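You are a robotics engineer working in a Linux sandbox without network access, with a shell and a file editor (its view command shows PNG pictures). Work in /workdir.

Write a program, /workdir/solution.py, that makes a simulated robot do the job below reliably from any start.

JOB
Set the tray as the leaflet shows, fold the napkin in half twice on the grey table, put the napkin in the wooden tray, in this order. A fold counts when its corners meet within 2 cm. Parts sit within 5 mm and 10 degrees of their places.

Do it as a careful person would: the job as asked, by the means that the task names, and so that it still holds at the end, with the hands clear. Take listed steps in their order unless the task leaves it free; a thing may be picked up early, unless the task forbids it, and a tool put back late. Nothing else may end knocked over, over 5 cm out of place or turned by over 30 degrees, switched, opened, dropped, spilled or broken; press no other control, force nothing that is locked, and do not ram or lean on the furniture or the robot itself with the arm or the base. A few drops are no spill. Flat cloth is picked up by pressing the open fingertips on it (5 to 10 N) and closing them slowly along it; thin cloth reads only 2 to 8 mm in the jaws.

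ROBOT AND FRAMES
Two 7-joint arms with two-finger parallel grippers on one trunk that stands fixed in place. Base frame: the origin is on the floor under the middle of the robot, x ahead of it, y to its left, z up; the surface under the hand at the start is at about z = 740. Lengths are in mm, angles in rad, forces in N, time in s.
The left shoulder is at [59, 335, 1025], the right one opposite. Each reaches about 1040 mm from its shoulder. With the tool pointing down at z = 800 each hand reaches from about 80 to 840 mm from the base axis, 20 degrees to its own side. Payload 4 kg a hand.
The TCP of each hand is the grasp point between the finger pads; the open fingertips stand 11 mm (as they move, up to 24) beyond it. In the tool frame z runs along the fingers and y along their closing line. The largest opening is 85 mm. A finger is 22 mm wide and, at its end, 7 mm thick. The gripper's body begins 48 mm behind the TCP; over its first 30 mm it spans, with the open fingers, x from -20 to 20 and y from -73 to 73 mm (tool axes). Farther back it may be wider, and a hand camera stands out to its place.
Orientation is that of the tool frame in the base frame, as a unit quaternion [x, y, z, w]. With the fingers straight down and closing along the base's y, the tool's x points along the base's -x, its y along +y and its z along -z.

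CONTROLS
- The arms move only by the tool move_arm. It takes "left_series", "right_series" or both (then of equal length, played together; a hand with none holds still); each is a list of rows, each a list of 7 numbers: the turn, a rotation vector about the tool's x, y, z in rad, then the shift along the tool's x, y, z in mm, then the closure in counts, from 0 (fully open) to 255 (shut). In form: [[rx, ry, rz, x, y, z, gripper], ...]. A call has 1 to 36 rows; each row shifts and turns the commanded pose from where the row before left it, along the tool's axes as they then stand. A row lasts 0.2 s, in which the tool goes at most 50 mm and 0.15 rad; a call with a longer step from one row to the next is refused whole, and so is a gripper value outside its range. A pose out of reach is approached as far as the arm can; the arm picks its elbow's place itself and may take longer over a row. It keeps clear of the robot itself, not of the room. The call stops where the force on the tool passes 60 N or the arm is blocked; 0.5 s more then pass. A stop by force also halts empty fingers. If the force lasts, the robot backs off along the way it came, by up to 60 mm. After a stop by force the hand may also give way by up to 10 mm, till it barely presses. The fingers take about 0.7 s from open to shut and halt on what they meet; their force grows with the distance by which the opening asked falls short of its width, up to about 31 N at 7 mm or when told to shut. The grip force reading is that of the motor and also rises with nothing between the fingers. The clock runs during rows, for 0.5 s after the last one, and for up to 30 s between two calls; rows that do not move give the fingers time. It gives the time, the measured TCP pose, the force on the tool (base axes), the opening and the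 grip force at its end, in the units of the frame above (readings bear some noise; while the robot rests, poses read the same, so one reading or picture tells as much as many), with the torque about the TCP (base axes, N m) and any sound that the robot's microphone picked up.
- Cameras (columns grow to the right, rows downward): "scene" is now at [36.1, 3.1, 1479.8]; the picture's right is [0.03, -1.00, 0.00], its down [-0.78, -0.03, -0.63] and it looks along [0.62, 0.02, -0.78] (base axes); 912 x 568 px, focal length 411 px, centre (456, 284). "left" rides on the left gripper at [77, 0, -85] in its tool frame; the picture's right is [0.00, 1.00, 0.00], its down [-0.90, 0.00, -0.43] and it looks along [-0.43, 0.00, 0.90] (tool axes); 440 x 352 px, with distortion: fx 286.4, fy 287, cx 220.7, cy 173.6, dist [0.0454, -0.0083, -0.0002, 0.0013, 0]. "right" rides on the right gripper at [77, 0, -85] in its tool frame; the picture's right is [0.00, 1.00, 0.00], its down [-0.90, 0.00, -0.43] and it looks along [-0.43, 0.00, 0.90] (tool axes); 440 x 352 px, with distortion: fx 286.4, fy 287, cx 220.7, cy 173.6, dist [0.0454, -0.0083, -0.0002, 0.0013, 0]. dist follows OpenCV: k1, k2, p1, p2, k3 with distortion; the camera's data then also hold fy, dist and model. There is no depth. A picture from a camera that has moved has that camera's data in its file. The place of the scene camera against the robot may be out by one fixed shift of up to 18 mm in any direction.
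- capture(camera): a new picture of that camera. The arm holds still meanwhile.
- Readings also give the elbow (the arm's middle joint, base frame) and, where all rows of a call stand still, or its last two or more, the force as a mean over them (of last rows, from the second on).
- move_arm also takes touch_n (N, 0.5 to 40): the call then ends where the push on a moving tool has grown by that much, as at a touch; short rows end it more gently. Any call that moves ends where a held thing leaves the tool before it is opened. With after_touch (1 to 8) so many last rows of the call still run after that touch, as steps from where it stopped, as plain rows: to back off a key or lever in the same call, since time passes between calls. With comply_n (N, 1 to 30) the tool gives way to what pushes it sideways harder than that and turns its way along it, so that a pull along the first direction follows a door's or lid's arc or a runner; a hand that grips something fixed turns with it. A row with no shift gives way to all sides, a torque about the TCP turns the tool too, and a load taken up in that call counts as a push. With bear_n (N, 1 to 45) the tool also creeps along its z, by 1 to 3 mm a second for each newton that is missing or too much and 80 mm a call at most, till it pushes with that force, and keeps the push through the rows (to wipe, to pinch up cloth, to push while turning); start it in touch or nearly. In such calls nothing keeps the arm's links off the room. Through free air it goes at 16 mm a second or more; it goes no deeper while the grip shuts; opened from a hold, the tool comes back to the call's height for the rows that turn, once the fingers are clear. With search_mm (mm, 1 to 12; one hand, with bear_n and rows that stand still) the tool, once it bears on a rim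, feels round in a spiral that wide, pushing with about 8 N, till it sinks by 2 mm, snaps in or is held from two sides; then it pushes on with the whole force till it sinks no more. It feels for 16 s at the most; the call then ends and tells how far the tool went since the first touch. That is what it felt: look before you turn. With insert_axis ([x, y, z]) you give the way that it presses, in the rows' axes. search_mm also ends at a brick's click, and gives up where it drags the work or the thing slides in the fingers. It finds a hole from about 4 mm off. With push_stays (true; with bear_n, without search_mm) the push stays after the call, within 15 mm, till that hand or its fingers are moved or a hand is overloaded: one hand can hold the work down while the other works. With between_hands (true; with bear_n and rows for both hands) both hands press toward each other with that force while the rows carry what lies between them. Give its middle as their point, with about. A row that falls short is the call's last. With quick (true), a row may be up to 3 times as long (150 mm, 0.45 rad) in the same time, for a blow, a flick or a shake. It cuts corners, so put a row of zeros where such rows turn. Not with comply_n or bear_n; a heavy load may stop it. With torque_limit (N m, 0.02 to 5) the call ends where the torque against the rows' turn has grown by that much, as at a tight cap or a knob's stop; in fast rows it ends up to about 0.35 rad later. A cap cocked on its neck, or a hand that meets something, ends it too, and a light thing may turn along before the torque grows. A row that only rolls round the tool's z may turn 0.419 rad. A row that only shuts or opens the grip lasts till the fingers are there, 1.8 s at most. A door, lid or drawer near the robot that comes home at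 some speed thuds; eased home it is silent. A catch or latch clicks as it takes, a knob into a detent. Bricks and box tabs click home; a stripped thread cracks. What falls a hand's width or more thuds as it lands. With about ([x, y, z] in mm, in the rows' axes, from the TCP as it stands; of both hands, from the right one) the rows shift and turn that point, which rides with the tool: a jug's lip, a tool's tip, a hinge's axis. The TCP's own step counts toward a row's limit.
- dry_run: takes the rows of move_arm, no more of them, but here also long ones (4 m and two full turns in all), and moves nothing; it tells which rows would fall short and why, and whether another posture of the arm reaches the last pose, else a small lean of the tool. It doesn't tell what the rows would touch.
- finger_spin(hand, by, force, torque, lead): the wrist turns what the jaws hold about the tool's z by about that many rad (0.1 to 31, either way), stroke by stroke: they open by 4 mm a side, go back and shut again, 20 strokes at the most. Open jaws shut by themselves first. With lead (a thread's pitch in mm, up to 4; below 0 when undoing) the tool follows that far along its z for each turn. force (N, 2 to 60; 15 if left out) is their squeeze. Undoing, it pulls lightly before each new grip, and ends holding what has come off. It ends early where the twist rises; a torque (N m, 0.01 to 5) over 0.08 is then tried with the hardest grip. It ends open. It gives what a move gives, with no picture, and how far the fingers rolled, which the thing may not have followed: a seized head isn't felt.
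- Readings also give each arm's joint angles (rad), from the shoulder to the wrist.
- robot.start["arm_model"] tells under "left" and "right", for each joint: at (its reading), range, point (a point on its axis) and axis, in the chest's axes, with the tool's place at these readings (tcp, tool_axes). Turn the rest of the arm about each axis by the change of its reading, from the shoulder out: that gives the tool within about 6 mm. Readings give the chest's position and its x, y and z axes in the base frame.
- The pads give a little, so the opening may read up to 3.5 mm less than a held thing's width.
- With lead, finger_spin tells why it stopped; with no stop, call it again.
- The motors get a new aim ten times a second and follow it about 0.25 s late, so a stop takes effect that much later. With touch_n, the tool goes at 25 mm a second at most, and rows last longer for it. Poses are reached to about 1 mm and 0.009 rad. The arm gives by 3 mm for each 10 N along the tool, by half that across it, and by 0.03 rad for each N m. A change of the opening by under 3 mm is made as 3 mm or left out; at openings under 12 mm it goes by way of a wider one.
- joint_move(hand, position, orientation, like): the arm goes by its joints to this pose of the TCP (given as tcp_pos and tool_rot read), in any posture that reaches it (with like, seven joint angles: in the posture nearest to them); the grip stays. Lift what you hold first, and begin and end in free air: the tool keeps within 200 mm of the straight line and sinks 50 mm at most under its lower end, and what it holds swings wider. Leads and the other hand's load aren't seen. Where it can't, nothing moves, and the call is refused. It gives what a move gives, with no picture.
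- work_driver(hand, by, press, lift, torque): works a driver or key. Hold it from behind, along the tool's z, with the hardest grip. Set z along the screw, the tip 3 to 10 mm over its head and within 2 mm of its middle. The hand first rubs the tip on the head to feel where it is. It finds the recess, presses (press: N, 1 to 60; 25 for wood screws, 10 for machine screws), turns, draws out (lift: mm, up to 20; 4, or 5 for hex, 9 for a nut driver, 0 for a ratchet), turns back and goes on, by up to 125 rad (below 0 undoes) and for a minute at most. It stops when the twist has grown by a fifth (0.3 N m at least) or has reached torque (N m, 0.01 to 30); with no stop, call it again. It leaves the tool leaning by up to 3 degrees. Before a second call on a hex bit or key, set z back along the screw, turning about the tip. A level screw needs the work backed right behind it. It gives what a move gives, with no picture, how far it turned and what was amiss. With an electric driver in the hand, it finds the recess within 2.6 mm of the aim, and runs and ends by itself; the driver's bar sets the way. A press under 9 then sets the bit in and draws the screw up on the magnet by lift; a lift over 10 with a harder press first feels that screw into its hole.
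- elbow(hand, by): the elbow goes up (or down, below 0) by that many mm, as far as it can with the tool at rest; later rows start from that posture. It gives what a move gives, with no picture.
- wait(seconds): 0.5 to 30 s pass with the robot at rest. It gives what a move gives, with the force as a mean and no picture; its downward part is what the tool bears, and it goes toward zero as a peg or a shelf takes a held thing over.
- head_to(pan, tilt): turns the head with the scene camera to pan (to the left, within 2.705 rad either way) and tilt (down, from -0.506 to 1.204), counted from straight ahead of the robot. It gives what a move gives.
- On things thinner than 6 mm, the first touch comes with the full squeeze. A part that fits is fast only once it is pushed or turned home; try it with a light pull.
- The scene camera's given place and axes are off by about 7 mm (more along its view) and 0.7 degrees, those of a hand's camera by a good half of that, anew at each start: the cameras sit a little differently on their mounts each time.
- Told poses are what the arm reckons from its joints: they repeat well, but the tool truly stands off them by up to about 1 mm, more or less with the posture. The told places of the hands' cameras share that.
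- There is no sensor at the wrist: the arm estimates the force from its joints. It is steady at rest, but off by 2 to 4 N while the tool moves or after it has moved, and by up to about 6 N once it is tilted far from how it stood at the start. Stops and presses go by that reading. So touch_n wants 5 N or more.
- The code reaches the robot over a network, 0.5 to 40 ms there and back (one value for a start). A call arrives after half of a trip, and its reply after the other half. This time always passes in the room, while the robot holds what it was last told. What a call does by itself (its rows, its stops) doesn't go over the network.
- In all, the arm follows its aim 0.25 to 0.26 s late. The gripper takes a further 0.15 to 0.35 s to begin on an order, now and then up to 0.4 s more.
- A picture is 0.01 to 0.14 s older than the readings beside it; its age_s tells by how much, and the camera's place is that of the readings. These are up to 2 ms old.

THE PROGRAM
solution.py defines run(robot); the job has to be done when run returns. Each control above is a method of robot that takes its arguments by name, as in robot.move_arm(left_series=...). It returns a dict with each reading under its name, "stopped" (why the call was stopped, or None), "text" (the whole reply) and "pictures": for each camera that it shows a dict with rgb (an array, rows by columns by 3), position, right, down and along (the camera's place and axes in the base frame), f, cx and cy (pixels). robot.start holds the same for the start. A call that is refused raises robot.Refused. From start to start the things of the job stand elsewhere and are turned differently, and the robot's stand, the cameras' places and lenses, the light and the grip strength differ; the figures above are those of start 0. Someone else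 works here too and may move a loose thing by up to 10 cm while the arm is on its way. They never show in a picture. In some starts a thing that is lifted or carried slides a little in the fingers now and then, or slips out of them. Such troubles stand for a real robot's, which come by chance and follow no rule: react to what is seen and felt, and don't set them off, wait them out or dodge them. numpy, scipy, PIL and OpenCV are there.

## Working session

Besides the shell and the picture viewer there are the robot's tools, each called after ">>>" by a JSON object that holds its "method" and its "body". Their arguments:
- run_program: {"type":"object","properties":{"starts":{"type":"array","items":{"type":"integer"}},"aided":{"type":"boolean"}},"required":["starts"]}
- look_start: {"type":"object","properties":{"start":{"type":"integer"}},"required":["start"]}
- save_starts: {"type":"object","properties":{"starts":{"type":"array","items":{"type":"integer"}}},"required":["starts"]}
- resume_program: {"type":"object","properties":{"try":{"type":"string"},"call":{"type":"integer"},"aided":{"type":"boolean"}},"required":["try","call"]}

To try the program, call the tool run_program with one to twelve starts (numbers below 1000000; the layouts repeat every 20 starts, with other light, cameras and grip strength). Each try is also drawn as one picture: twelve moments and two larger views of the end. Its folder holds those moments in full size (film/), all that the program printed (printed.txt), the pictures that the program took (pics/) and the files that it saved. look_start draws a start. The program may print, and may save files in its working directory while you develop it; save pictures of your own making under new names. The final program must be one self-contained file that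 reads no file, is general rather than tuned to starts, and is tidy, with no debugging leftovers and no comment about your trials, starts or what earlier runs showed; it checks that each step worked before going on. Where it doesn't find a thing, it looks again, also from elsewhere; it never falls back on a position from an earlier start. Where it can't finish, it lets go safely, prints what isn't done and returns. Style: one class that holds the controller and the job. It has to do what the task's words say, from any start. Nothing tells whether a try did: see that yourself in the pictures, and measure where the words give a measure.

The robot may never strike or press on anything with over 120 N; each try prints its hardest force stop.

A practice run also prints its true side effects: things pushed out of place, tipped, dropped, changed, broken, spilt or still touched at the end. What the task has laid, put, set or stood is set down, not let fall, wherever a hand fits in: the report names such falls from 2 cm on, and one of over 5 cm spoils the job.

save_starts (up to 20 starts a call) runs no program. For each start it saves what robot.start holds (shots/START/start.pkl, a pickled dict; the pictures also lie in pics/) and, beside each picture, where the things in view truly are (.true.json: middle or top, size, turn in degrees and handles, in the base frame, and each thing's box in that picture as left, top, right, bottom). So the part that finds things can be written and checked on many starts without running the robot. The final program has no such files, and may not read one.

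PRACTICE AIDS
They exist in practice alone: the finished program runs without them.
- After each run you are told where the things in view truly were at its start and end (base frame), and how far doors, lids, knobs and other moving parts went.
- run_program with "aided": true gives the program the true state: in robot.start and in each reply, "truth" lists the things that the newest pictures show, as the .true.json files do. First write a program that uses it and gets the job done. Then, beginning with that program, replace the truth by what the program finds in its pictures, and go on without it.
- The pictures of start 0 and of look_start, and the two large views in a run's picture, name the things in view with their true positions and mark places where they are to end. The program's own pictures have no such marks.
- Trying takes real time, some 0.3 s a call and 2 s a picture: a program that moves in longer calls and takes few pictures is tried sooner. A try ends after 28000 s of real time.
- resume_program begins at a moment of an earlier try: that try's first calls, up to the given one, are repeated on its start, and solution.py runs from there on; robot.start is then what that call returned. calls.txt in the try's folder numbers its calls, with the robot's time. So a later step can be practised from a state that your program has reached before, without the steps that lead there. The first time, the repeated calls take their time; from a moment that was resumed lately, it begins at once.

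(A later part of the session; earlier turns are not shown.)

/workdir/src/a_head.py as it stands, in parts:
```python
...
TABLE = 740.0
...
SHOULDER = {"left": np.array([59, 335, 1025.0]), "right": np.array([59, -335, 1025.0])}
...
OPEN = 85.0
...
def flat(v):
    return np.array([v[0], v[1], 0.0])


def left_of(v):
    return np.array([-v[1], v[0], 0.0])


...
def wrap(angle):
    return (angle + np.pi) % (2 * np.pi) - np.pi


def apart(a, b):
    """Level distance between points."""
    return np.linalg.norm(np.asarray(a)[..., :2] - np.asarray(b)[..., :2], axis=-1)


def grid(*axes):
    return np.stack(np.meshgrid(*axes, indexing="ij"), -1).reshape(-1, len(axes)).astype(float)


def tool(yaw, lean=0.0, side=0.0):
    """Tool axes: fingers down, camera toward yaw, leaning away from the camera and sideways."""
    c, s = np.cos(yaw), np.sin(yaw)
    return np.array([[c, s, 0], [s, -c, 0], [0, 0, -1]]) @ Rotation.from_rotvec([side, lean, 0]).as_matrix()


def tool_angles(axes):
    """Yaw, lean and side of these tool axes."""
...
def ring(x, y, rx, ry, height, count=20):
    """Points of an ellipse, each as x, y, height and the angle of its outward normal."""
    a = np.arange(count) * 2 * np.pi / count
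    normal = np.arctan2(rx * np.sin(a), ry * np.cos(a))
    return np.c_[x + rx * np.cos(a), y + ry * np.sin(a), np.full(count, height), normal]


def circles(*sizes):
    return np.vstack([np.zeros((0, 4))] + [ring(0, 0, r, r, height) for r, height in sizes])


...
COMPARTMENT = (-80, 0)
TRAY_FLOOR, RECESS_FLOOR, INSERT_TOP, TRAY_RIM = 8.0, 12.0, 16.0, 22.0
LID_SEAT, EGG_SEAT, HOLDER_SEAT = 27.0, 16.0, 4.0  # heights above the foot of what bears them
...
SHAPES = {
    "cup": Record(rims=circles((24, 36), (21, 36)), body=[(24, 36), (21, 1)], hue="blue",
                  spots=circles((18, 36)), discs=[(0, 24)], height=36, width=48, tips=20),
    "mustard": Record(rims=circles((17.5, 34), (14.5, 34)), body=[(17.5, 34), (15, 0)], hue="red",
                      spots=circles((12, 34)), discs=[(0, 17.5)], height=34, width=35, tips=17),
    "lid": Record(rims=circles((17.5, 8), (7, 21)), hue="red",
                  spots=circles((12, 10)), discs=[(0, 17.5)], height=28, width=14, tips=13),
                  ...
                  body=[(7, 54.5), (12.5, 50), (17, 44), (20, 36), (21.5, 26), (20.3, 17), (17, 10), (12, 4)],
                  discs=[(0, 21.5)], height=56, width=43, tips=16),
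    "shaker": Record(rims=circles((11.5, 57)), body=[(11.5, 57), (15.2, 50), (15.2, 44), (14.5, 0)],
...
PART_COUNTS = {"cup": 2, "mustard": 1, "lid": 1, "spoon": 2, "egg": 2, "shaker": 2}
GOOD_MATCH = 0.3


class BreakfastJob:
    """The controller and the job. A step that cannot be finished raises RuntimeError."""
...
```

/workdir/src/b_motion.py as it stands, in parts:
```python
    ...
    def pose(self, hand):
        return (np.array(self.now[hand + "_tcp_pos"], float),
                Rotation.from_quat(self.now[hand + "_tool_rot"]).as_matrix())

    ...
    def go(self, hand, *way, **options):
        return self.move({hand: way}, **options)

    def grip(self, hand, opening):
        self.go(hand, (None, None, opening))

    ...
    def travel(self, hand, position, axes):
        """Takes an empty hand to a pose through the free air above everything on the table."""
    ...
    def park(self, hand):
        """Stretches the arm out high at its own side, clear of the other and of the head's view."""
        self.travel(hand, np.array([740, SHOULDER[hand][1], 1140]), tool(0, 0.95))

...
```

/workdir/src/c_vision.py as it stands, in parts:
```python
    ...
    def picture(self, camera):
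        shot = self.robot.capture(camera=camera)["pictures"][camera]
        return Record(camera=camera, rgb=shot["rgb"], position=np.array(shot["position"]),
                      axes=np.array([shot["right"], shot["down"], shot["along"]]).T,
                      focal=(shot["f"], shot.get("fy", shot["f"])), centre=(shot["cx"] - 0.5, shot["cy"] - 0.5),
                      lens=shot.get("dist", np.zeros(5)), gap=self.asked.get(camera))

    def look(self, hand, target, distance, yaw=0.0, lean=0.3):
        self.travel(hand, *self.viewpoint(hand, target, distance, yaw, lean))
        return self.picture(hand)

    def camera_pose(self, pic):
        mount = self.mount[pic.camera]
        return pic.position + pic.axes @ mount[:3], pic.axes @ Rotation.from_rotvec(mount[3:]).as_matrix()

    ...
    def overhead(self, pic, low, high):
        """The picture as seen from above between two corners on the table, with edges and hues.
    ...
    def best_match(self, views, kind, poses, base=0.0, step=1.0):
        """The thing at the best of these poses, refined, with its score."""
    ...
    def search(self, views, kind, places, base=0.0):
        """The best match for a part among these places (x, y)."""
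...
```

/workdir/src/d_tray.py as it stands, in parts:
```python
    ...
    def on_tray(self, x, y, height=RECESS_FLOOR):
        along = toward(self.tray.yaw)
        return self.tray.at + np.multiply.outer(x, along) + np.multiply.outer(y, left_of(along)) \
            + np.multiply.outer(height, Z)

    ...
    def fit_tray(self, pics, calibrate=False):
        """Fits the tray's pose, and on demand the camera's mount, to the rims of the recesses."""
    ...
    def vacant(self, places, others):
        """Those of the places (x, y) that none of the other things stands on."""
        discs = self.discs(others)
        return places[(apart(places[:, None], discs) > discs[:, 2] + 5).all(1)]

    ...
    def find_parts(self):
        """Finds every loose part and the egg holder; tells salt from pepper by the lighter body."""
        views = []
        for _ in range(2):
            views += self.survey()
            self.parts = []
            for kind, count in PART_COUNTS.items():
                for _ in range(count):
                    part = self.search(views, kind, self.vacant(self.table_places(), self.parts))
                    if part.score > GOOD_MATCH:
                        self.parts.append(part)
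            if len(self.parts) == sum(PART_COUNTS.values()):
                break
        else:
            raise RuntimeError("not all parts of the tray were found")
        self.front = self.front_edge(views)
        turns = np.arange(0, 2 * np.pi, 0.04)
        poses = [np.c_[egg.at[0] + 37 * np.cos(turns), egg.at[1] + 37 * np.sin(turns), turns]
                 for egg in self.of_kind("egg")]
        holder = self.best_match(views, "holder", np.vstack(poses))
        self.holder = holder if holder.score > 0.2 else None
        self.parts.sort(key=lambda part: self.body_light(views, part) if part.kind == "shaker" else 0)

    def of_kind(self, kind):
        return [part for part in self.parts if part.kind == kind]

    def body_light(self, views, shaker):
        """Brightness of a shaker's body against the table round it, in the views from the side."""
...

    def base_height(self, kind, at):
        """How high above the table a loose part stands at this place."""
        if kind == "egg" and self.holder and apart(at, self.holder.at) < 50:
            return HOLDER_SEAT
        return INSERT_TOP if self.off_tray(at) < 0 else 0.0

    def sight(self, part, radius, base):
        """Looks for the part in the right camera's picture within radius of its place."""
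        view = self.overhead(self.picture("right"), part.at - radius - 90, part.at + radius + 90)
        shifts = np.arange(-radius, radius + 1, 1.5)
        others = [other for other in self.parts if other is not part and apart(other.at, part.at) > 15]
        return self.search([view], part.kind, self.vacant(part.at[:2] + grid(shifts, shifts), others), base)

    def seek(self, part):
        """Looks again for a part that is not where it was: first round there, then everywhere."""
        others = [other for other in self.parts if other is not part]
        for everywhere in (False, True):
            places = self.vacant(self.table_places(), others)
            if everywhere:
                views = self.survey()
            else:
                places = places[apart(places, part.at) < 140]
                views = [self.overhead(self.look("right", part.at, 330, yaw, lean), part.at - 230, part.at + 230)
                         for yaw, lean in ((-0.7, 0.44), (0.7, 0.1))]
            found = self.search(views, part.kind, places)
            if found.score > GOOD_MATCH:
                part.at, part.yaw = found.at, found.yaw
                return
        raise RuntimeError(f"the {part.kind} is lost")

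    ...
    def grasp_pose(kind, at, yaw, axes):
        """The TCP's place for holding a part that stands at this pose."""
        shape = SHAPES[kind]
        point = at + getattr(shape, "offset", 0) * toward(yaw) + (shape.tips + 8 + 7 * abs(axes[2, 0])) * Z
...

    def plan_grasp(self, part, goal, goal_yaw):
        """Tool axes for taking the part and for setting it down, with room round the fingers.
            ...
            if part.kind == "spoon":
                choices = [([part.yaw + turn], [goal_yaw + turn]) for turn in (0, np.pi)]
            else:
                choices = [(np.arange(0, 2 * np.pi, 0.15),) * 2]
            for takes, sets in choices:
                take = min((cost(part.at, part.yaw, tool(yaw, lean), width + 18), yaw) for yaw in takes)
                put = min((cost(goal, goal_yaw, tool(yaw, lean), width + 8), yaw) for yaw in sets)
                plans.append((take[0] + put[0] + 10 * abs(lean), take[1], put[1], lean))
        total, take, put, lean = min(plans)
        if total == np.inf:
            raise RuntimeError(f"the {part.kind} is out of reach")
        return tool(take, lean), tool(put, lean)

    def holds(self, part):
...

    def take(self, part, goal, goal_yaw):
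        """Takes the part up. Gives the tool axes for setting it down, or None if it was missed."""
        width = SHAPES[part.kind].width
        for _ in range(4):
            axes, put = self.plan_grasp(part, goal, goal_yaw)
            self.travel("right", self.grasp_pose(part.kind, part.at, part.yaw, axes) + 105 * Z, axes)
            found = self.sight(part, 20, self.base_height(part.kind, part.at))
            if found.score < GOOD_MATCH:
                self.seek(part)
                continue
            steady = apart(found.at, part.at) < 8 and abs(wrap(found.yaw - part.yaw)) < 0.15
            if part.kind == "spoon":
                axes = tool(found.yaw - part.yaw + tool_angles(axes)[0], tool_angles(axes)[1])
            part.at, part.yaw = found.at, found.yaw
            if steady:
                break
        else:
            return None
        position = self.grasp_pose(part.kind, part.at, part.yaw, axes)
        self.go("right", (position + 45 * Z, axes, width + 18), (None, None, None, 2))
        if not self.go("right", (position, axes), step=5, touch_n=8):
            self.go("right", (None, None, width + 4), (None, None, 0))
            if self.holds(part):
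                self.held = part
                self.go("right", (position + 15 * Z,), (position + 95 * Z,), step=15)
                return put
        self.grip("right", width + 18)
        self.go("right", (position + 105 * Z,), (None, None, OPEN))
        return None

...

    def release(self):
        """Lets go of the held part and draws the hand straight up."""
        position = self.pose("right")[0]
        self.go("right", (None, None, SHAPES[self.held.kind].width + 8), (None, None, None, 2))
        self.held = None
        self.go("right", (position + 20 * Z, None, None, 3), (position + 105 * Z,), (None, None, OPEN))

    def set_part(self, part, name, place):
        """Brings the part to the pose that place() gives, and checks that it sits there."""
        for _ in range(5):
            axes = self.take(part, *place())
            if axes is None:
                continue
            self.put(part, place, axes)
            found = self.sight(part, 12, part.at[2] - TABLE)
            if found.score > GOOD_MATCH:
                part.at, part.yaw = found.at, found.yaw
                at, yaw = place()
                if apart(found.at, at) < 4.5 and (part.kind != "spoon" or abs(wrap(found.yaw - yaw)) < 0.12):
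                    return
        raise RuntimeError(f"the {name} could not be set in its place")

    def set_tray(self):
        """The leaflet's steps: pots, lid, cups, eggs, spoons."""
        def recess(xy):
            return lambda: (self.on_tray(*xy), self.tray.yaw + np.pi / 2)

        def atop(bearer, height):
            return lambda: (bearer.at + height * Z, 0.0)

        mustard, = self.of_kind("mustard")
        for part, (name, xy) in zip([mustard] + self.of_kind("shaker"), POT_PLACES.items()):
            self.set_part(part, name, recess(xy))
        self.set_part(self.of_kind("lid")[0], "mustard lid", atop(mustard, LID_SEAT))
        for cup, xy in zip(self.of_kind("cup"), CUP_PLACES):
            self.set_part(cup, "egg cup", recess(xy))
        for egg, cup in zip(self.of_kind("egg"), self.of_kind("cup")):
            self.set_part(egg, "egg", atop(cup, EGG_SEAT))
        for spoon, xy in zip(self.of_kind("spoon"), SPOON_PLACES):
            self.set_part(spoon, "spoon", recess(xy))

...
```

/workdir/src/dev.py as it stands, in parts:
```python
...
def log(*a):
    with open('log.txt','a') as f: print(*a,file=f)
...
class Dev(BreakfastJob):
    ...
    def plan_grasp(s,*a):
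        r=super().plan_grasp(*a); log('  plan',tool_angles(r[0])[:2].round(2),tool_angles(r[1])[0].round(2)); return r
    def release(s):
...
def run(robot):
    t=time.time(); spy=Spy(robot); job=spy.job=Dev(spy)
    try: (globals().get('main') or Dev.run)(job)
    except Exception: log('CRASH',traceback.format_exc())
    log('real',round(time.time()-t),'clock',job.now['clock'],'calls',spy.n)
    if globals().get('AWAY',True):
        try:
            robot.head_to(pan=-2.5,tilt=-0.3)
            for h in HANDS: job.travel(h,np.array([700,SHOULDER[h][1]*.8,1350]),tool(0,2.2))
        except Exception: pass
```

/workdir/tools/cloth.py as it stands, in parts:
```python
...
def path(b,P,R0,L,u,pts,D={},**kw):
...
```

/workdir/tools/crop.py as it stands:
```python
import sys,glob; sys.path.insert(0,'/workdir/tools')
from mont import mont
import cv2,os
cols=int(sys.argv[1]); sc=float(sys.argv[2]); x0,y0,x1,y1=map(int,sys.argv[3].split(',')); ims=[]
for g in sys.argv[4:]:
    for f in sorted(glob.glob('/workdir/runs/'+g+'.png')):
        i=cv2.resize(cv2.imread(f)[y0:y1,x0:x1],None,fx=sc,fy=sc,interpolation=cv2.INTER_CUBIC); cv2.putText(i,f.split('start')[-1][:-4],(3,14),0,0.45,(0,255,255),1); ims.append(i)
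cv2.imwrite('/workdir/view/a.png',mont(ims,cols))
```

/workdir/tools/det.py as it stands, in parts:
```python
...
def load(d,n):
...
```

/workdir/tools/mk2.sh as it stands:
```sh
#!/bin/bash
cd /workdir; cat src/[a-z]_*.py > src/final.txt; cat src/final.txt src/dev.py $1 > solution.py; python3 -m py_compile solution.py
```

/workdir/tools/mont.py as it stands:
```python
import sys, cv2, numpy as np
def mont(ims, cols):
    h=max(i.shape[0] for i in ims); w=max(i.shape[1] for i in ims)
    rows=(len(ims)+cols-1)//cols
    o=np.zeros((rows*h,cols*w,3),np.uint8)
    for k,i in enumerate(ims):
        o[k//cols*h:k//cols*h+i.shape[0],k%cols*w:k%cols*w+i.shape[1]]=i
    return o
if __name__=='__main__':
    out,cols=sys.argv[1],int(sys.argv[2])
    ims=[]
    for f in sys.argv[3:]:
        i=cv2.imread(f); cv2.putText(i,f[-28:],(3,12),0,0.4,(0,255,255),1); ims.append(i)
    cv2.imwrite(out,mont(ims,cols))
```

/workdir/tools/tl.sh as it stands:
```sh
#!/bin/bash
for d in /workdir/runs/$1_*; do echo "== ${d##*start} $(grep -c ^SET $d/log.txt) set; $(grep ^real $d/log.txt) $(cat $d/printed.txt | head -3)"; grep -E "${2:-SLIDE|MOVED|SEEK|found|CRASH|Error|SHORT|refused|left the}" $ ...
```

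```bash
cd /workdir; tools/tl.sh 032 | grep -v "SLIDE egg.*w 5[01]"; grep -h "^SET" runs/032_*/log.txt | python3 -c "
import sys,re,numpy as np,collections
D=collections.defaultdict(list)
for l in sys.stdin:
    n=l.split(' off')[0]; v=[float(x) for x in re.findall(r'-?\d+\.?\d*',l)]; D[n].append([np.hypot(v[0],v[1]),v[2],v[4]])
for n,v in D.items(): print(n,np.max(v,0).round(1),np.min(v,0).round(1))"; grep -h light runs/032_*/log.txt | awk '{print $2,$NF}' | sort | tr '\n' ' '
```

```text
== 140 9 set; real 495 clock 300.6 calls 168 Not done: the spoon is out of reach
  refused joint_move it found no way there; nothing moved
== 141 8 set; real 448 clock 279.3 calls 154 Not done: the spoon is out of reach
  [122] SLIDE cup [-2. -0. 24.  0.] -> [-2. -2. 22.  5.] at [549.0, -218.0, 796.0] w 45.6
  [124] SLIDE cup [-2. -1. 22.  5.] -> [-2. -1. 24.  0.] at [551.0, -219.0, 770.0] w 56.4
  refused joint_move it found no way there; nothing moved
== 143 10 set; real 550 clock 336.3 calls 183 
  [65] SLIDE shaker [ 1. -1. 24.  0.] -> [ 1. -1. 28.  0.] at [681.0, -231.0, 872.0] w 29.9
  [120] SLIDE cup [-0. -1. 23.  0.] -> [-0. -2. 22.  3.] at [530.0, -190.0, 866.0] w 45.5
  [124] SLIDE cup [-1. -2. 23.  3.] -> [-1. -2. 24.  0.] at [530.0, -189.0, 770.0] w 56.3
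  refused joint_move it found no way there; nothing moved
== 144 10 set; real 556 clock 354.8 calls 205 
  [169] MOVED egg cup [[506.0, -234.0, 770.0], [580.0, -227.0, 770.0]] -> [ 506. -233.  864.] tcp [ 503. -233.  889.]
  [170] MOVED egg cup [[506.0, -233.0, 864.0], [580.0, -227.0, 770.0]] -> [ 509. -234.  877.] tcp [ 506. -234.  902.]
  [172] MOVED egg cup [[509.0, -234.0, 877.0], [580.0, -227.0, 770.0]] -> [ 511. -235.  806.] tcp [ 507. -234.  831.]
  [173] MOVED egg cup [[511.0, -235.0, 806.0], [580.0, -227.0, 770.0]] -> [ 510. -235.  781.] tcp [ 507. -234.  806.]
  [174] MOVED egg cup [[510.0, -235.0, 781.0], [580.0, -227.0, 770.0]] -> [ 507. -236.  770.] tcp [ 507. -234.  807.]
  refused joint_move it found no way there; nothing moved
== 145 10 set; real 511 clock 327.9 calls 183 
  refused joint_move it found no way there; nothing moved
== 146 10 set; real 544 clock 326.1 calls 183 
  [96] SLIDE lid [ 1.  1. 24.  0.] -> [-3. -1. 27. 19.] at [494.0, 52.0, 797.0] w 22.0
  refused joint_move it found no way there; nothing moved
== 147 10 set; real 619 clock 372.5 calls 213 
  [123] SLIDE cup [ 0. -0. 23.  0.] -> [ 0.  1. 23.  4.] at [668.0, -203.0, 771.0] w 45.6
  [124] SLIDE cup [ 0.  1. 23.  4.] -> [ 0.  1. 24.  0.] at [668.0, -203.0, 770.0] w 56.4
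  [136] SLIDE egg [ 1. -0. 19.  1.] -> [ 2. -1. 20.  4.] at [744.0, -198.0, 812.0] w 42.5
  [162] MOVED egg cup [[743.0, -198.0, 770.0], [668.0, -201.0, 770.0]] -> [ 668. -202.  864.] tcp [ 664. -204.  889.]
  [163] MOVED egg cup [[743.0, -198.0, 770.0], [668.0, -202.0, 864.0]] -> [ 671. -201.  876.] tcp [ 667. -203.  901.]
  [165] MOVED egg cup [[743.0, -198.0, 770.0], [671.0, -201.0, 876.0]] -> [ 672. -202.  806.] tcp [ 668. -204.  831.]
  [166] MOVED egg cup [[743.0, -198.0, 770.0], [672.0, -202.0, 806.0]] -> [ 672. -202.  782.] tcp [ 668. -204.  807.]
  [167] MOVED egg cup [[743.0, -198.0, 770.0], [672.0, -202.0, 782.0]] -> [ 669. -202.  770.] tcp [ 668. -204.  807.]
  [177] MOVED egg cup [[743.0, -198.0, 770.0], [669.0, -201.0, 770.0]] -> [ 668. -202.  864.] tcp [ 665. -203.  889.]
  [178] MOVED egg cup [[743.0, -198.0, 770.0], [668.0, -202.0, 864.0]] -> [ 671. -203.  876.] tcp [ 668. -204.  901.]
  [180] MOVED egg cup [[743.0, -198.0, 770.0], [671.0, -203.0, 876.0]] -> [ 671. -201.  807.] tcp [ 668. -202.  832.]
  [181] MOVED egg cup [[743.0, -198.0, 770.0], [671.0, -201.0, 807.0]] -> [ 671. -203.  781.] tcp [ 668. -203.  807.]
  [182] MOVED egg cup [[743.0, -198.0, 770.0], [671.0, -203.0, 781.0]] -> [ 670. -202.  770.] tcp [ 668. -203.  807.]
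  refused joint_move it found no way there; nothing moved
== 148 10 set; real 545 clock 338.6 calls 183 
  refused joint_move it found no way there; nothing moved
== 149 10 set; real 504 clock 325.6 calls 183 
  refused joint_move it found no way there; nothing moved
== 150 10 set; real 507 clock 318.2 calls 183 
  refused joint_move it found no way there; nothing moved
== 157 10 set; real 510 clock 323.1 calls 183 
  refused joint_move it found no way there; nothing moved
== 159 10 set; real 520 clock 330.1 calls 183 
  [134] SLIDE egg [-1.  0. 11.  0.] -> [-0. -0. 12.  4.] at [724.0, -191.0, 888.0] w 41.2
  refused joint_move it found no way there; nothing moved
SET mustard pot [  1.8 752.    0. ] [4.00e-01 7.52e+02 0.00e+00]
SET pepper pot [  2.1 752.    0. ] [2.00e-01 7.52e+02 0.00e+00]
SET salt pot [  2. 752.   0.] [6.00e-01 7.52e+02 0.00e+00]
SET mustard lid [  2.6 779.   19. ] [3.00e-01 7.76e+02 0.00e+00]
SET egg cup [  2.4 752.    0. ] [1.00e-01 7.52e+02 0.00e+00]
SET egg [  4.5 768.   14. ] [  0. 762.   0.]
SET spoon [  3. 752.   0.] [2.00e-01 7.52e+02 0.00e+00]
pepper -0.37 pepper -0.45 pepper -0.47 pepper -0.49 pepper -0.68 pepper -0.72 pepper -0.74 pepper -0.75 pepper -0.8 pepper -0.81 pepper -0.82 pepper -0.84 salt -0.12 salt -0.19 salt -0.22 salt -0.22 salt -0.23 salt -0.24 salt -0.24 salt -0.26 salt -0.26 salt -0.3 salt -0.31 salt -0.35 
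```

```bash
cd /workdir; for d in runs/032_*; do grep -h light $d/log.txt | awk '{printf "%s %s  ", $2,$NF}'; echo -n '| '; done; echo; grep -A7 "mustard lid$" runs/032_start146/log.txt | cut -c1-150; awk '/\] egg$/{n++} n==2' runs/032_start144/log.txt | grep -v MOVED | head -16 | cut -c1-150;  awk '/\] egg$/{n++} n==2' runs/032_start147/log.txt | grep -v MOVED | head -22 | cut -c1-150; grep -h "^SET egg off" runs/032_*/log.txt | cut -c9- | tr '\n' ';'; python3 tools/crop.py 4 1 0,0,440,352 '032_start146/p02[5-7]' '032_start144/p039' '032_start144/p040' '032_start147/p039' '032_start147/p04[02]'
```

```text
salt -0.26  pepper -0.37  | salt -0.3  pepper -0.84  | salt -0.19  pepper -0.74  | salt -0.22  pepper -0.45  | salt -0.35  pepper -0.47  | pepper -0.8  salt -0.26  | pepper -0.72  salt -0.24  | salt -0.31  pepper -0.68  | salt -0.23  pepper -0.82  | pepper -0.75  salt -0.12  | salt -0.22  pepper -0.49  | salt -0.24  pepper -0.81  | 
[84] mustard lid
  plan [ 1.05 -0.  ] 0.75
  sight p25 mustard lid s0.43 e(-0.5,-1.8)
  fit n 110 breakfast tray s0.69 e(0.2,0.1) 0.4d
  [95] stopped: row 9 (right hand): the force on the tool changed by as muc [497.  54. 824.] w 13.6 F [-1.8, 0.1, 0.7]
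  release ([786.0, 814.0], 0) w 13.6 Fz 0.7
  [96] SLIDE lid [ 1.  1. 24.  0.] -> [-3. -1. 27. 19.] at [494.0, 52.0, 797.0] w 22.0
  sight p27 mustard lid s0.32 e(-0.1,-1.2)
[140] egg
  plan [ 0.9 -0. ] 0.15
  sight p37 boiled egg s0.63 e(-0.8,-0.5)
  fit n 83 breakfast tray s0.60 e(-1.3,-0.7) -0.4d
  [151] stopped: row 8 (right hand): the force on the tool changed by as muc [ 506. -234.  810.] w 41.2 F [-1.7, -0.7, 0.5]
  release ([769.0, 829.0], 3) w 41.2 Fz 0.5
  [152] SLIDE egg [ 1.  1. 11.  3.] -> [-0. -1. 14.  1.] at [506.0, -233.0, 796.0] w 50.8
  sight p39 boiled egg s0.55 e(10.4,0.3)
  plan [ 0.15 -0.  ] 0.15
  sight p40 boiled egg s0.50 e(-5.3,-0.7)
  plan [ 0.3 -0. ] 0.15
  sight p41 boiled egg s0.47 e(-2.6,-1.3)
  plan [ 0.15 -0.  ] 0.15
  sight p42 boiled egg s0.51 e(-3.5,0.0)
  fit n 97 breakfast tray s0.60 e(-0.9,-0.1) -0.5d
  release ([779.0, 836.0], 1) w 46.3 Fz -0.9
[140] egg
  plan [ 0.75 -0.  ] 0.15
  sight p37 boiled egg s0.65 e(-0.5,-1.2)
  fit n 82 breakfast tray s0.61 e(-0.5,-1.2) -0.2d
  release ([771.0, 827.0], 0) w 41.5 Fz 5.0
  [152] SLIDE egg [ 2. -1. 11.  0.] -> [ 1. -1. 14.  0.] at [668.0, -202.0, 796.0] w 51.3
  sight p39 boiled egg s0.59 e(10.2,1.8)
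  plan [ 0.15 -0.  ] 0.15
  sight p40 boiled egg s0.51 e(-6.3,-2.4)
  plan [ 0.15 -0.  ] 0.15
  sight p41 boiled egg s0.50 e(-3.5,-1.0)
  fit n 95 breakfast tray s0.61 e(-0.7,-1.1) -0.3d
  release ([780.0, 836.0], 0) w 45.6 Fz 0.6
  [167] SLIDE egg [ 4. -1. -1.  0.] -> [ 0. -3. 11.  1.] at [668.0, -201.0, 796.0] w 51.7
  sight p43 boiled egg s0.58 e(10.2,0.8)
  plan [ 0.15 -0.  ] 0.15
  sight p44 boiled egg s0.52 e(-5.8,-2.2)
  plan [ 0.15 -0.  ] 0.15
  sight p45 boiled egg s0.49 e(-2.7,-2.0)
  fit n 95 breakfast tray s0.61 e(-0.9,-1.3) -0.3d
  release ([779.0, 836.0], 1) w 45.6 Fz 0.1
  [182] SLIDE egg [ 4. -2. -0.  1.] -> [ 2. -2. 11.  1.] at [669.0, -201.0, 796.0] w 51.7
off [-0.3 -0.3] z [768.0, 824.0] tilt 0;off [-1.4 -1. ] z [767.0, 825.0] tilt 2;off [-0.5 -1.1] z [767.0, 825.0] tilt 2;off [-0.7 -0.2] z [768.0, 824.0] tilt 0;off [-0.6  1.3] z [767.0, 825.0] tilt 2;off [-2.6 -1.1] z [765.0, 827.0] tilt 8;off [0.8 0.3] z [767.0, 825.0] tilt 3;off [ 2.5 -1.8] z [762.0, 830.0] tilt 14;off [-0.8 -1.8] z [765.0, 828.0] tilt 8;off [-0.7 -0.2] z [767.0, 825.0] tilt 1;off [-2.   0.1] z [765.0, 828.0] tilt 8;off [ 0.9 -0.1] z [768.0, 824.0] tilt 0;off [0.6 0.2] z [767.0, 825.0] tilt 3;off [1.3 2.3] z [768.0, 824.0] tilt 1;off [-0.5 -0.5] z [768.0, 824.0] tilt 0;off [-1.   0.2] z [768.0, 824.0] tilt 1;off [-0.8 -0.6] z [767.0, 825.0] tilt 2;off [-4.3 -1.3] z [764.0, 828.0] tilt 10;off [ 0. -0.] z [768.0, 824.0] tilt 0;off [1.1 0.3] z [768.0, 824.0] tilt 0;off [-0.   1.1] z [768.0, 824.0] tilt 0;off [-0.2  0.9] z [768.0, 824.0] tilt 0;off [-0.3 -0.5] z [766.0, 827.0] tilt 5;off [0.2 0.6] z [767.0, 825.0] tilt 2;
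```

View /workdir/view/a.png

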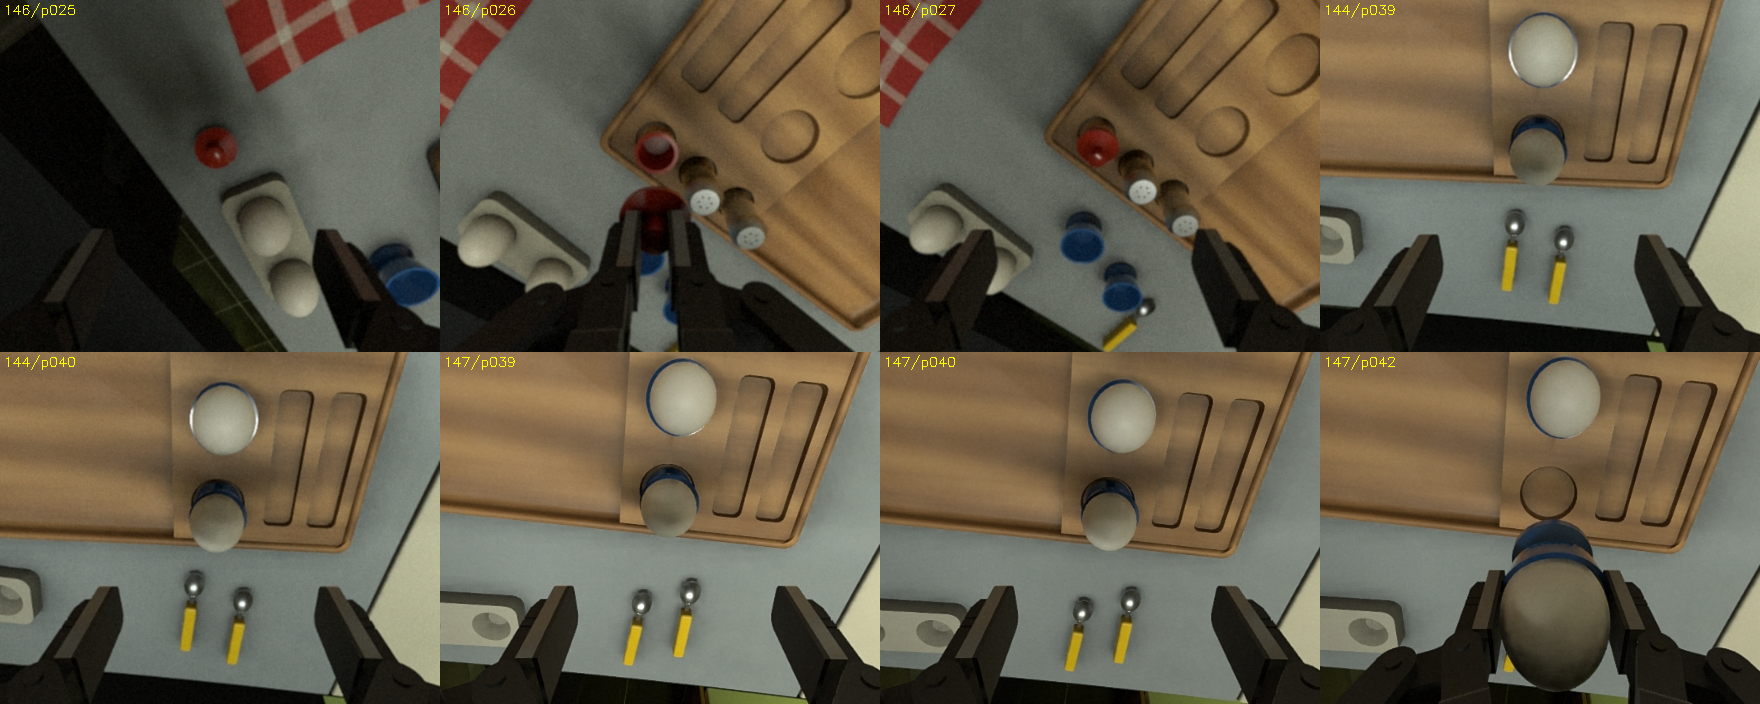

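```bash
cd /workdir; python3 - <<'E'
import glob,re,pickle,numpy as np
from scipy.spatial.transform import Rotation as R
for d in sorted(glob.glob('runs/032_*')):
    t=open(d+'/log.txt').read(); out=''
    for m in re.finditer(r'\] egg\n(.*?)SET egg off.*?tilt (\d+)',t,re.S):
        b=m.group(1); rel=re.search(r'release \(\[(\d+).*?\], (\d+)\)',b); ps=re.findall(r'sight p(\d+).*?e\((.*?)\)',b); k=int(ps[0][0])
        P=pickle.load(open(f'{d}/p{k+1:03d}.pkl','rb')); T=P['truth']; e=max([x for x in T if x['name']=='boiled egg'],key=lambda x:x['centre'][2]); c=min([x for x in T if x['name']=='egg cup'],key=lambda x:np.hypot(*np.subtract(x['centre'],e['centre'])[:2]))
        out+=' | tilt %2s rel z%s t%s pick e(%s) over d%s t%d lean%s'%(m.group(2),rel.group(1),rel.group(2),ps[0][1],np.subtract(e['centre'],c['centre'])[:2].astype(int),e['tilt'],re.search(r'plan \[.*? (\S+) *\]',b).group(1))
    print(d[-3:],out)
E
grep -h -B3 "SET mustard lid" runs/032_*/log.txt | grep release | cut -c1-50 | tr '\n' ' '
```

```text
140  | tilt  0 rel z772 t0 pick e(-0.1,0.2) over d[-1  1] t0 lean-0. | tilt  2 rel z771 t0 pick e(0.4,0.6) over d[1 0] t1 lean0.2
141  | tilt  2 rel z767 t3 pick e(0.8,0.7) over d[-1  0] t1 lean-0. | tilt  0 rel z772 t0 pick e(1.1,0.5) over d[-1 -1] t0 lean-0.
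143  | tilt  2 rel z771 t1 pick e(1.7,-0.3) over d[1 0] t1 lean-0. | tilt  8 rel z771 t1 pick e(0.8,-0.4) over d[1 0] t1 lean-0.
144  | tilt  3 rel z770 t3 pick e(-0.5,0.0) over d[ 0 -1] t3 lean-0. | tilt 14 rel z769 t3 pick e(-0.8,-0.5) over d[ 2 -1] t3 lean-0.
145  | tilt  8 rel z772 t0 pick e(0.3,1.1) over d[1 0] t1 lean0.05 | tilt  1 rel z771 t0 pick e(-0.1,0.2) over d[ 0 -1] t1 lean0.15
146  | tilt  8 rel z772 t1 pick e(0.0,-0.6) over d[ 1 -1] t1 lean-0. | tilt  0 rel z771 t1 pick e(0.1,-0.2) over d[ 1 -1] t0 lean-0.
147  | tilt  3 rel z766 t4 pick e(-0.5,-1.2) over d[1 0] t1 lean0.05 | tilt  1 rel z771 t0 pick e(-0.5,-1.2) over d[0 1] t1 lean-0.
148  | tilt  0 rel z772 t0 pick e(1.0,-0.2) over d[-1 -1] t1 lean-0. | tilt  1 rel z772 t1 pick e(0.3,-0.3) over d[2 0] t1 lean-0.
149  | tilt  2 rel z772 t0 pick e(0.2,0.8) over d[0 2] t0 lean-0. | tilt 10 rel z773 t0 pick e(-0.4,0.5) over d[3 1] t0 lean-0.
150  | tilt  0 rel z771 t0 pick e(0.0,-0.2) over d[0 0] t0 lean-0. | tilt  0 rel z771 t0 pick e(0.1,-0.3) over d[ 0 -1] t1 lean-0.
157  | tilt  0 rel z770 t1 pick e(0.2,0.1) over d[ 0 -1] t1 lean-0. | tilt  0 rel z771 t0 pick e(-0.4,0.2) over d[ 0 -1] t0 lean-0.
159  | tilt  5 rel z769 t5 pick e(0.1,-0.5) over d[0 0] t4 lean-0. | tilt  2 rel z772 t0 pick e(-0.7,-0.3) over d[ 0 -1] t0 lean-0.
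  release ([780.0, 808.0], 1) w 13.6 Fz 1.4   release ([779.0, 807.0], 0) w 13.6 Fz -0.7   release ([779.0, 807.0], 0) w 13.6 Fz 4.1   release ([779.0, 807.0], 0) w 13.6 Fz 0.4   release ([779.0, 807.0], 0) w 13.6 Fz 1.1   release ([786.0, 814.0], 0) w 13.6 Fz 0.7   release ([779.0, 807.0], 0) w 13.6 Fz 1.7   release ([779.0, 807.0], 0) w 13.4 Fz 0.7   release ([779.0, 807.0], 0) w 13.7 Fz 0.0   release ([779.0, 808.0], 1) w 13.7 Fz 2.6   release ([779.0, 808.0], 1) w 14.0 Fz 1.4   release ([779.0, 808.0], 1) w 13.6 Fz 2.6 
```

```bash
cd /workdir; cat > tools/off.py <<'E'
import sys,glob,pickle,types; sys.path.insert(0,'/workdir/tools')
exec(''.join(open(f).read() for f in sorted(glob.glob('/workdir/src/[a-z]_*.py'))))
from mont import mont
def job():
    return BreakfastJob(types.SimpleNamespace(start={}))
def loadp(j,f,mount=None):
    k=pickle.load(open(f,'rb')); c=k['camera']; j.robot.capture=lambda camera:{'pictures':{c:k['pic']}}
    if c in j.asked: j.asked[c]=k['gap']
    j.mount[c]=k['mount'] if mount is None else mount
    if k['grey'] is not None: j.grey[c]=k['grey']
    return j.picture(c),k['truth']
KN={'egg cup':'cup','boiled egg':'egg','egg spoon':'spoon','salt pot':'shaker','pepper pot':'shaker','mustard pot':'mustard','mustard lid':'lid','breakfast tray':'tray','pulp holder':'holder'}
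E
cat > /tmp/sp2.py <<'E'
exec(open('/workdir/tools/off.py').read())
ims=[];rows=[]
for d in sorted(glob.glob('runs/032_*')+glob.glob('runs/031_*')):
    j=job(); k=pickle.load(open(d+'/p016.pkl','rb')); o={}
    for i in range(8,16):
        pic,T=loadp(j,d+'/p%03d.pkl'%i,k['mount']); j.grey['right']=k['grey']
        for t in T:
            if KN.get(t['name'])!='shaker': continue
            at=np.array([*t['centre'][:2],740]); v=j.overhead(pic,at-110,at+110); sl=abs(v.foot-complex(*at[:2]))/v.height
            try: x=j.body_light([v],Record(at=at))
            except Exception: continue
            o.setdefault(t['name'],[]).append('%.2f:%.2f'%(sl,x))
    print(d[-3:],'salt',*sorted(o['salt pot']),' pepper',*sorted(o['pepper pot']))
# model fits
S={}
for d in sorted(glob.glob('runs/032_*')):
    j=job()
    for m in __import__('re').finditer(r'plan.*\n  sight p(\d+) (\w+( lid| egg)?)',open(d+'/log.txt').read()):
        pic,T=loadp(j,d+'/p%03d.pkl'%int(m.group(1))); kind={'mustard lid':'lid','boiled egg':'egg','salt':'shaker','pepper':'shaker'}.get(m.group(2),m.group(2))
        eye,ax=j.camera_pose(pic); c=eye+ax[:,2]*200; t=min([t for t in T if KN.get(t['name'])==kind],key=lambda t:apart(t['centre'],c))
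        if t['foot_top_z'][0]>745: continue
        at=np.array([*t['centre'][:2],t['foot_top_z'][0]]); v=j.overhead(pic,at-90,at+90); S.setdefault(kind,[]).append((j,v,at,np.radians(t['yaw']+90)*(kind=='spoon'),tool_angles(ax@np.array([[0,1,0],[-.9,0,-.43],[-.43,0,.9]]))[0]))
def ev(kind):
    E=[]
    for j,v,at,yaw,ty in S[kind]:
        f=j.best_match([v],kind,np.array([[*at[:2],yaw]]),at[2]-740); e=complex(*(f.at-at)[:2])*np.exp(-1j*ty); E.append((f.score,e.real,e.imag))
    E=np.array(E); return 'score %.2f min %.2f  ex %.1f+-%.1f ey %.1f+-%.1f'%(E[:,0].mean(),E[:,0].min(),E[:,1].mean(),E[:,1].std(),E[:,2].mean(),E[:,2].std())
for kind in S: print(kind,ev(kind))
for c in [((17.5,8),),((17,8),),((16.5,8),),((17,10),(7,21)),((17,8),(6.5,21)),((17,8),(6,24)),((17,8),(7,19)),((17,7),(6.5,22))]:
    SHAPES['lid'].rims=circles(*c); print(c,ev('lid'))
E
python3 /tmp/sp2.py 2>&1 | grep -v -i -E "warn|ret =|return"
```

```text
122 salt 0.14:-0.18 0.39:-0.17 0.53:-0.37  pepper 0.23:-0.18 0.75:-0.88
132 salt 0.25:-0.09 0.77:-0.36  pepper 0.08:-0.17 0.51:-0.88 0.60:-0.83
135 salt 0.17:-0.08 0.59:-0.33  pepper 0.23:-0.18
140 salt 0.18:-0.07 0.70:-0.24  pepper 0.35:-0.38
141 salt 0.06:-0.19 0.48:-0.18 0.49:-0.40  pepper 0.23:-0.17 0.74:-0.87
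143 salt 0.18:0.03 0.72:-0.18  pepper 0.28:-0.29 0.37:-0.53 0.75:-0.85
144 salt 0.21:-0.04 0.40:-0.33 0.67:-0.21  pepper 0.38:-0.45
145 salt 0.11:-0.11 0.51:-0.34  pepper 0.35:-0.48
146 salt 0.23:-0.15 0.40:-0.30 0.74:-0.25  pepper 0.13:-0.23 0.52:-0.76 0.57:-0.86
147 salt 0.16:-0.36 0.36:-0.13 0.51:-0.28  pepper 0.20:-0.36 0.32:-0.56 0.60:-0.76
148 salt 0.16:-0.30 0.38:-0.29  pepper 0.28:-0.58 0.32:-0.41 0.49:-0.79
149 salt 0.18:-0.07 0.43:-0.30 0.68:-0.20  pepper 0.14:-0.25 0.65:-0.83
150 salt 0.36:-0.07 0.54:-0.14  pepper 0.20:-0.35 0.41:-0.78 0.62:-0.76
157 salt 0.18:-0.23 0.39:-0.29 0.43:-0.17  pepper 0.32:-0.37 0.37:-0.56
159 salt 0.19:-0.21 0.32:-0.27 0.62:-0.25  pepper 0.29:-0.38 0.37:-0.57 0.76:-0.86
mustard score 0.64 min 0.49  ex 0.5+-0.5 ey -0.1+-0.5
shaker score 0.55 min 0.39  ex 0.3+-0.6 ey 0.1+-0.4
lid score 0.51 min 0.41  ex 0.0+-0.9 ey -0.3+-0.8
cup score 0.63 min 0.56  ex 0.5+-0.7 ey -0.1+-0.6
egg score 0.66 min 0.55  ex 0.0+-0.7 ey -0.2+-0.5
spoon score 0.70 min 0.60  ex 0.7+-0.9 ey 0.1+-0.6
((17.5, 8),) score 0.71 min 0.56  ex 0.1+-0.7 ey -0.3+-0.8
((17, 8),) score 0.70 min 0.57  ex -0.1+-0.6 ey -0.4+-0.8
((16.5, 8),) score 0.61 min 0.48  ex -0.2+-0.6 ey -0.3+-0.7
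((17, 10), (7, 21)) score 0.50 min 0.40  ex 0.2+-0.8 ey -0.4+-0.7
((17, 8), (6.5, 21)) score 0.52 min 0.41  ex 0.1+-0.8 ey -0.5+-0.7
((17, 8), (6, 24)) score 0.48 min 0.39  ex 0.6+-0.9 ey -0.4+-0.9
((17, 8), (7, 19)) score 0.50 min 0.41  ex -0.5+-1.1 ey -0.5+-0.7
((17, 7), (6.5, 22)) score 0.50 min 0.40  ex 0.0+-0.9 ey -0.5+-0.7
```

```bash
cd /workdir; python3 - <<'E'
p='src/a_head.py'; s=open(p).read()
s=s.replace('''"lid": Record(rims=circles((17.5, 8), (7, 21)), hue="red",''','''"lid": Record(rims=np.vstack([ring(0, 0, 17.3, 17.3, 8, 32), ring(0, 0, 7, 7, 21, 8)]), hue="red",''')
s=s.replace("width=43, tips=16","width=43, tips=19.5").replace("GOOD_MATCH = 0.3\n",'GOOD_MATCH = {"cup": 0.3, "mustard": 0.4, "lid": 0.42, "spoon": 0.4, "egg": 0.35, "shaker": 0.3}\n')
open(p,'w').write(s)
p='src/d_tray.py'; s=open(p).read()
s=s.replace("if part.score > GOOD_MATCH:","if part.score > GOOD_MATCH[kind]:").replace("found.score > GOOD_MATCH:","found.score > GOOD_MATCH[part.kind]:").replace("found.score < GOOD_MATCH:","found.score < GOOD_MATCH[part.kind]:")
s=s.replace('''        self.parts.sort(key=lambda part: self.body_light(views, part) if part.kind == "shaker" else 0)
''','''        for shaker in self.of_kind("shaker"):
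            pic = self.look("right", shaker.at + 25 * Z, 250, lean=-0.2)
            views.append(self.overhead(pic, shaker.at - 90, shaker.at + 90))
        self.parts.sort(key=lambda part: self.body_light(views, part) if part.kind == "shaker" else 0)
''')
a=s.index("    def base_height"); b=s.index("    def sight")
s=s[:a]+s[b:]
s=s.replace('''        self.holder = holder if holder.score > 0.2 else None
''','''        if holder.score > 0.2:
            self.holder = holder
            for egg in self.of_kind("egg"):
                egg.at[2] += HOLDER_SEAT * (apart(egg.at, holder.at) < 45)
''')
s=s.replace('''    def sight(self, part, radius, base):''','''    def sight(self, part, radius):''').replace('''        return self.search([view], part.kind, self.vacant(part.at[:2] + grid(shifts, shifts), others), base)''','''        places = self.vacant(part.at[:2] + grid(shifts, shifts), others)
        return self.search([view], part.kind, places, part.at[2] - TABLE)''')
s=s.replace("self.sight(part, 20, self.base_height(part.kind, part.at))","self.sight(part, 20)")
s=s.replace('''        total, take, put, lean = min(plans)
        if total == np.inf:
            raise RuntimeError(f"the {part.kind} is out of reach")
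        return tool(take, lean), tool(put, lean)''','''        total, take, put, lean = min(plans)
        return (tool(take, lean), tool(put, lean)) if total < np.inf else None''')
a=s.index("    def take("); b=s.index("    def release")
s=s[:a]+'''    def aim_at(self, part, place):
        """Brings the open hand over the part and makes sure of its pose. Gives the grasp's plan."""
        for _ in range(5):
            plan = self.plan_grasp(part, *place())
            if plan is None:
                return None
            self.travel("right", self.grasp_pose(part.kind, part.at, part.yaw, plan[0]) + 105 * Z, plan[0])
            found = self.sight(part, 20)
            if found.score < GOOD_MATCH[part.kind]:
                self.seek(part)
                continue
            moved, turned = apart(found.at, part.at), wrap(found.yaw - part.yaw)
            part.at, part.yaw = found.at, found.yaw
            if moved < 8 and abs(turned) < 0.15:
                return Rotation.from_rotvec(turned * Z).as_matrix() @ plan[0], plan[1]
        raise RuntimeError(f"the {part.kind} could not be seen clearly")

    def take(self, part, axes):
        """Takes the part up. Gives how far the TCP is off the planned grip, or None after a miss."""
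        width = SHAPES[part.kind].width
        position = self.grasp_pose(part.kind, part.at, part.yaw, axes)
        self.go("right", (position + 45 * Z, axes, width + 18), (None, None, None, 2))
        if not self.go("right", (position, axes), step=5, touch_n=8):
            self.go("right", (None, None, width + 4), (None, None, 0))
            if self.holds(part):
                self.held = part
                slack = (self.pose("right")[0] - position) @ axes * [1, 0, 1]
                self.go("right", (position + 15 * Z,), (position + 95 * Z,), step=15)
                return slack
        self.grip("right", width + 18)
        self.go("right", (position + 105 * Z,), (None, None, OPEN))
        return None

    def put(self, part, place, axes, slack):
        """Carries the held part to the pose that place() gives and sets it down there.

        Where the part comes to bear too high, it may be on a rim: the hand then feels for the
        recess a little to each side.
        """
        def seat():
            at, yaw = place()
            turned = Rotation.from_rotvec((yaw - planned_yaw) * Z).as_matrix() @ axes
            return self.grasp_pose(part.kind, at, yaw, turned) + turned @ slack, turned

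        planned_yaw = place()[1]
        if self.holds(part):
            self.go("right", (seat()[0] + 95 * Z, axes), step=35)
        if self.holds(part):
            self.fit_tray([self.picture("right")])
            position, axes_there = seat()
            self.go("right", (position + 25 * Z, axes_there), (None, None, None, 2))
            ahead = flat(axes_there[:, 0])
            for shift in (0 * ahead, -ahead, ahead, left_of(ahead), -left_of(ahead), 0 * ahead):
                if not self.holds(part):
                    break
                aim = position + 2.5 * shift
                self.go("right", (aim + 12 * Z, axes_there), (None, None, None, 2))
                self.go("right", (aim - 0.5 * Z, axes_there, None, 7), touch_n=6)
                if self.pose("right")[0][2] < position[2] + 2.5:
                    break
        if self.holds(part):
            part.at, part.yaw = place()
        else:
            part.at = flat(self.pose("right")[0]) + TABLE * Z
        self.release()

'''+s[b:]
a=s.index("    def set_part"); b=s.index("    def set_tray")
s=s[:a]+'''    def sits(self, part, at, yaw):
        """Whether the picture shows the part at this pose."""
        found = self.sight(part, 1.5 if part.kind == "egg" else 12)
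        if found.score < GOOD_MATCH[part.kind]:
            return False
        if part.kind == "egg":
            return apart(found.at, at) < 8
        part.at, part.yaw = found.at, found.yaw
        return apart(found.at, at) < 4 and (part.kind != "spoon" or abs(wrap(found.yaw - yaw)) < 0.12)

    def set_part(self, part, name, place):
        """Brings the part to the pose that place() gives, and checks that it sits there.

        What one grasp cannot bring there is first laid in the compartment, turned half the way.
        """
        def halfway():
            return self.on_tray(*COMPARTMENT, TRAY_FLOOR), half_yaw

        for _ in range(6):
            goal, plan = place, self.aim_at(part, place)
            if plan is None:
                half_yaw = part.yaw + wrap(place()[1] - part.yaw) / 2 * (part.kind == "spoon")
                goal, plan = halfway, self.aim_at(part, halfway)
            if plan is None:
                raise RuntimeError(f"the {name} is out of reach")
            slack = self.take(part, plan[0])
            if slack is not None:
                self.put(part, goal, plan[1], slack)
                if goal is place and self.sits(part, *place()):
                    return
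        raise RuntimeError(f"the {name} could not be set in its place")

'''+s[b:]
open(p,'w').write(s)
p='src/dev.py'; s=open(p).read()
s=s.replace("log('  plan',tool_angles(r[0])[:2].round(2),tool_angles(r[1])[0].round(2))","log('  plan',*([tool_angles(r[0])[:2].round(2),tool_angles(r[1])[0].round(2)] if r else ['NONE']))")
s=s.replace("job.travel(h,np.array([700,SHOULDER[h][1]*.8,1350]),tool(0,2.2))","job.park(h); job.go(h,(np.array([640,SHOULDER[h][1],1400]),tool(0,2.5)),step=45,turn=0.14)")
s=s.replace("    log('real'","    spy.watch=lambda r:0; log('real'")
open(p,'w').write(s)
E
tools/mk2.sh
```

```text
(no output)
```

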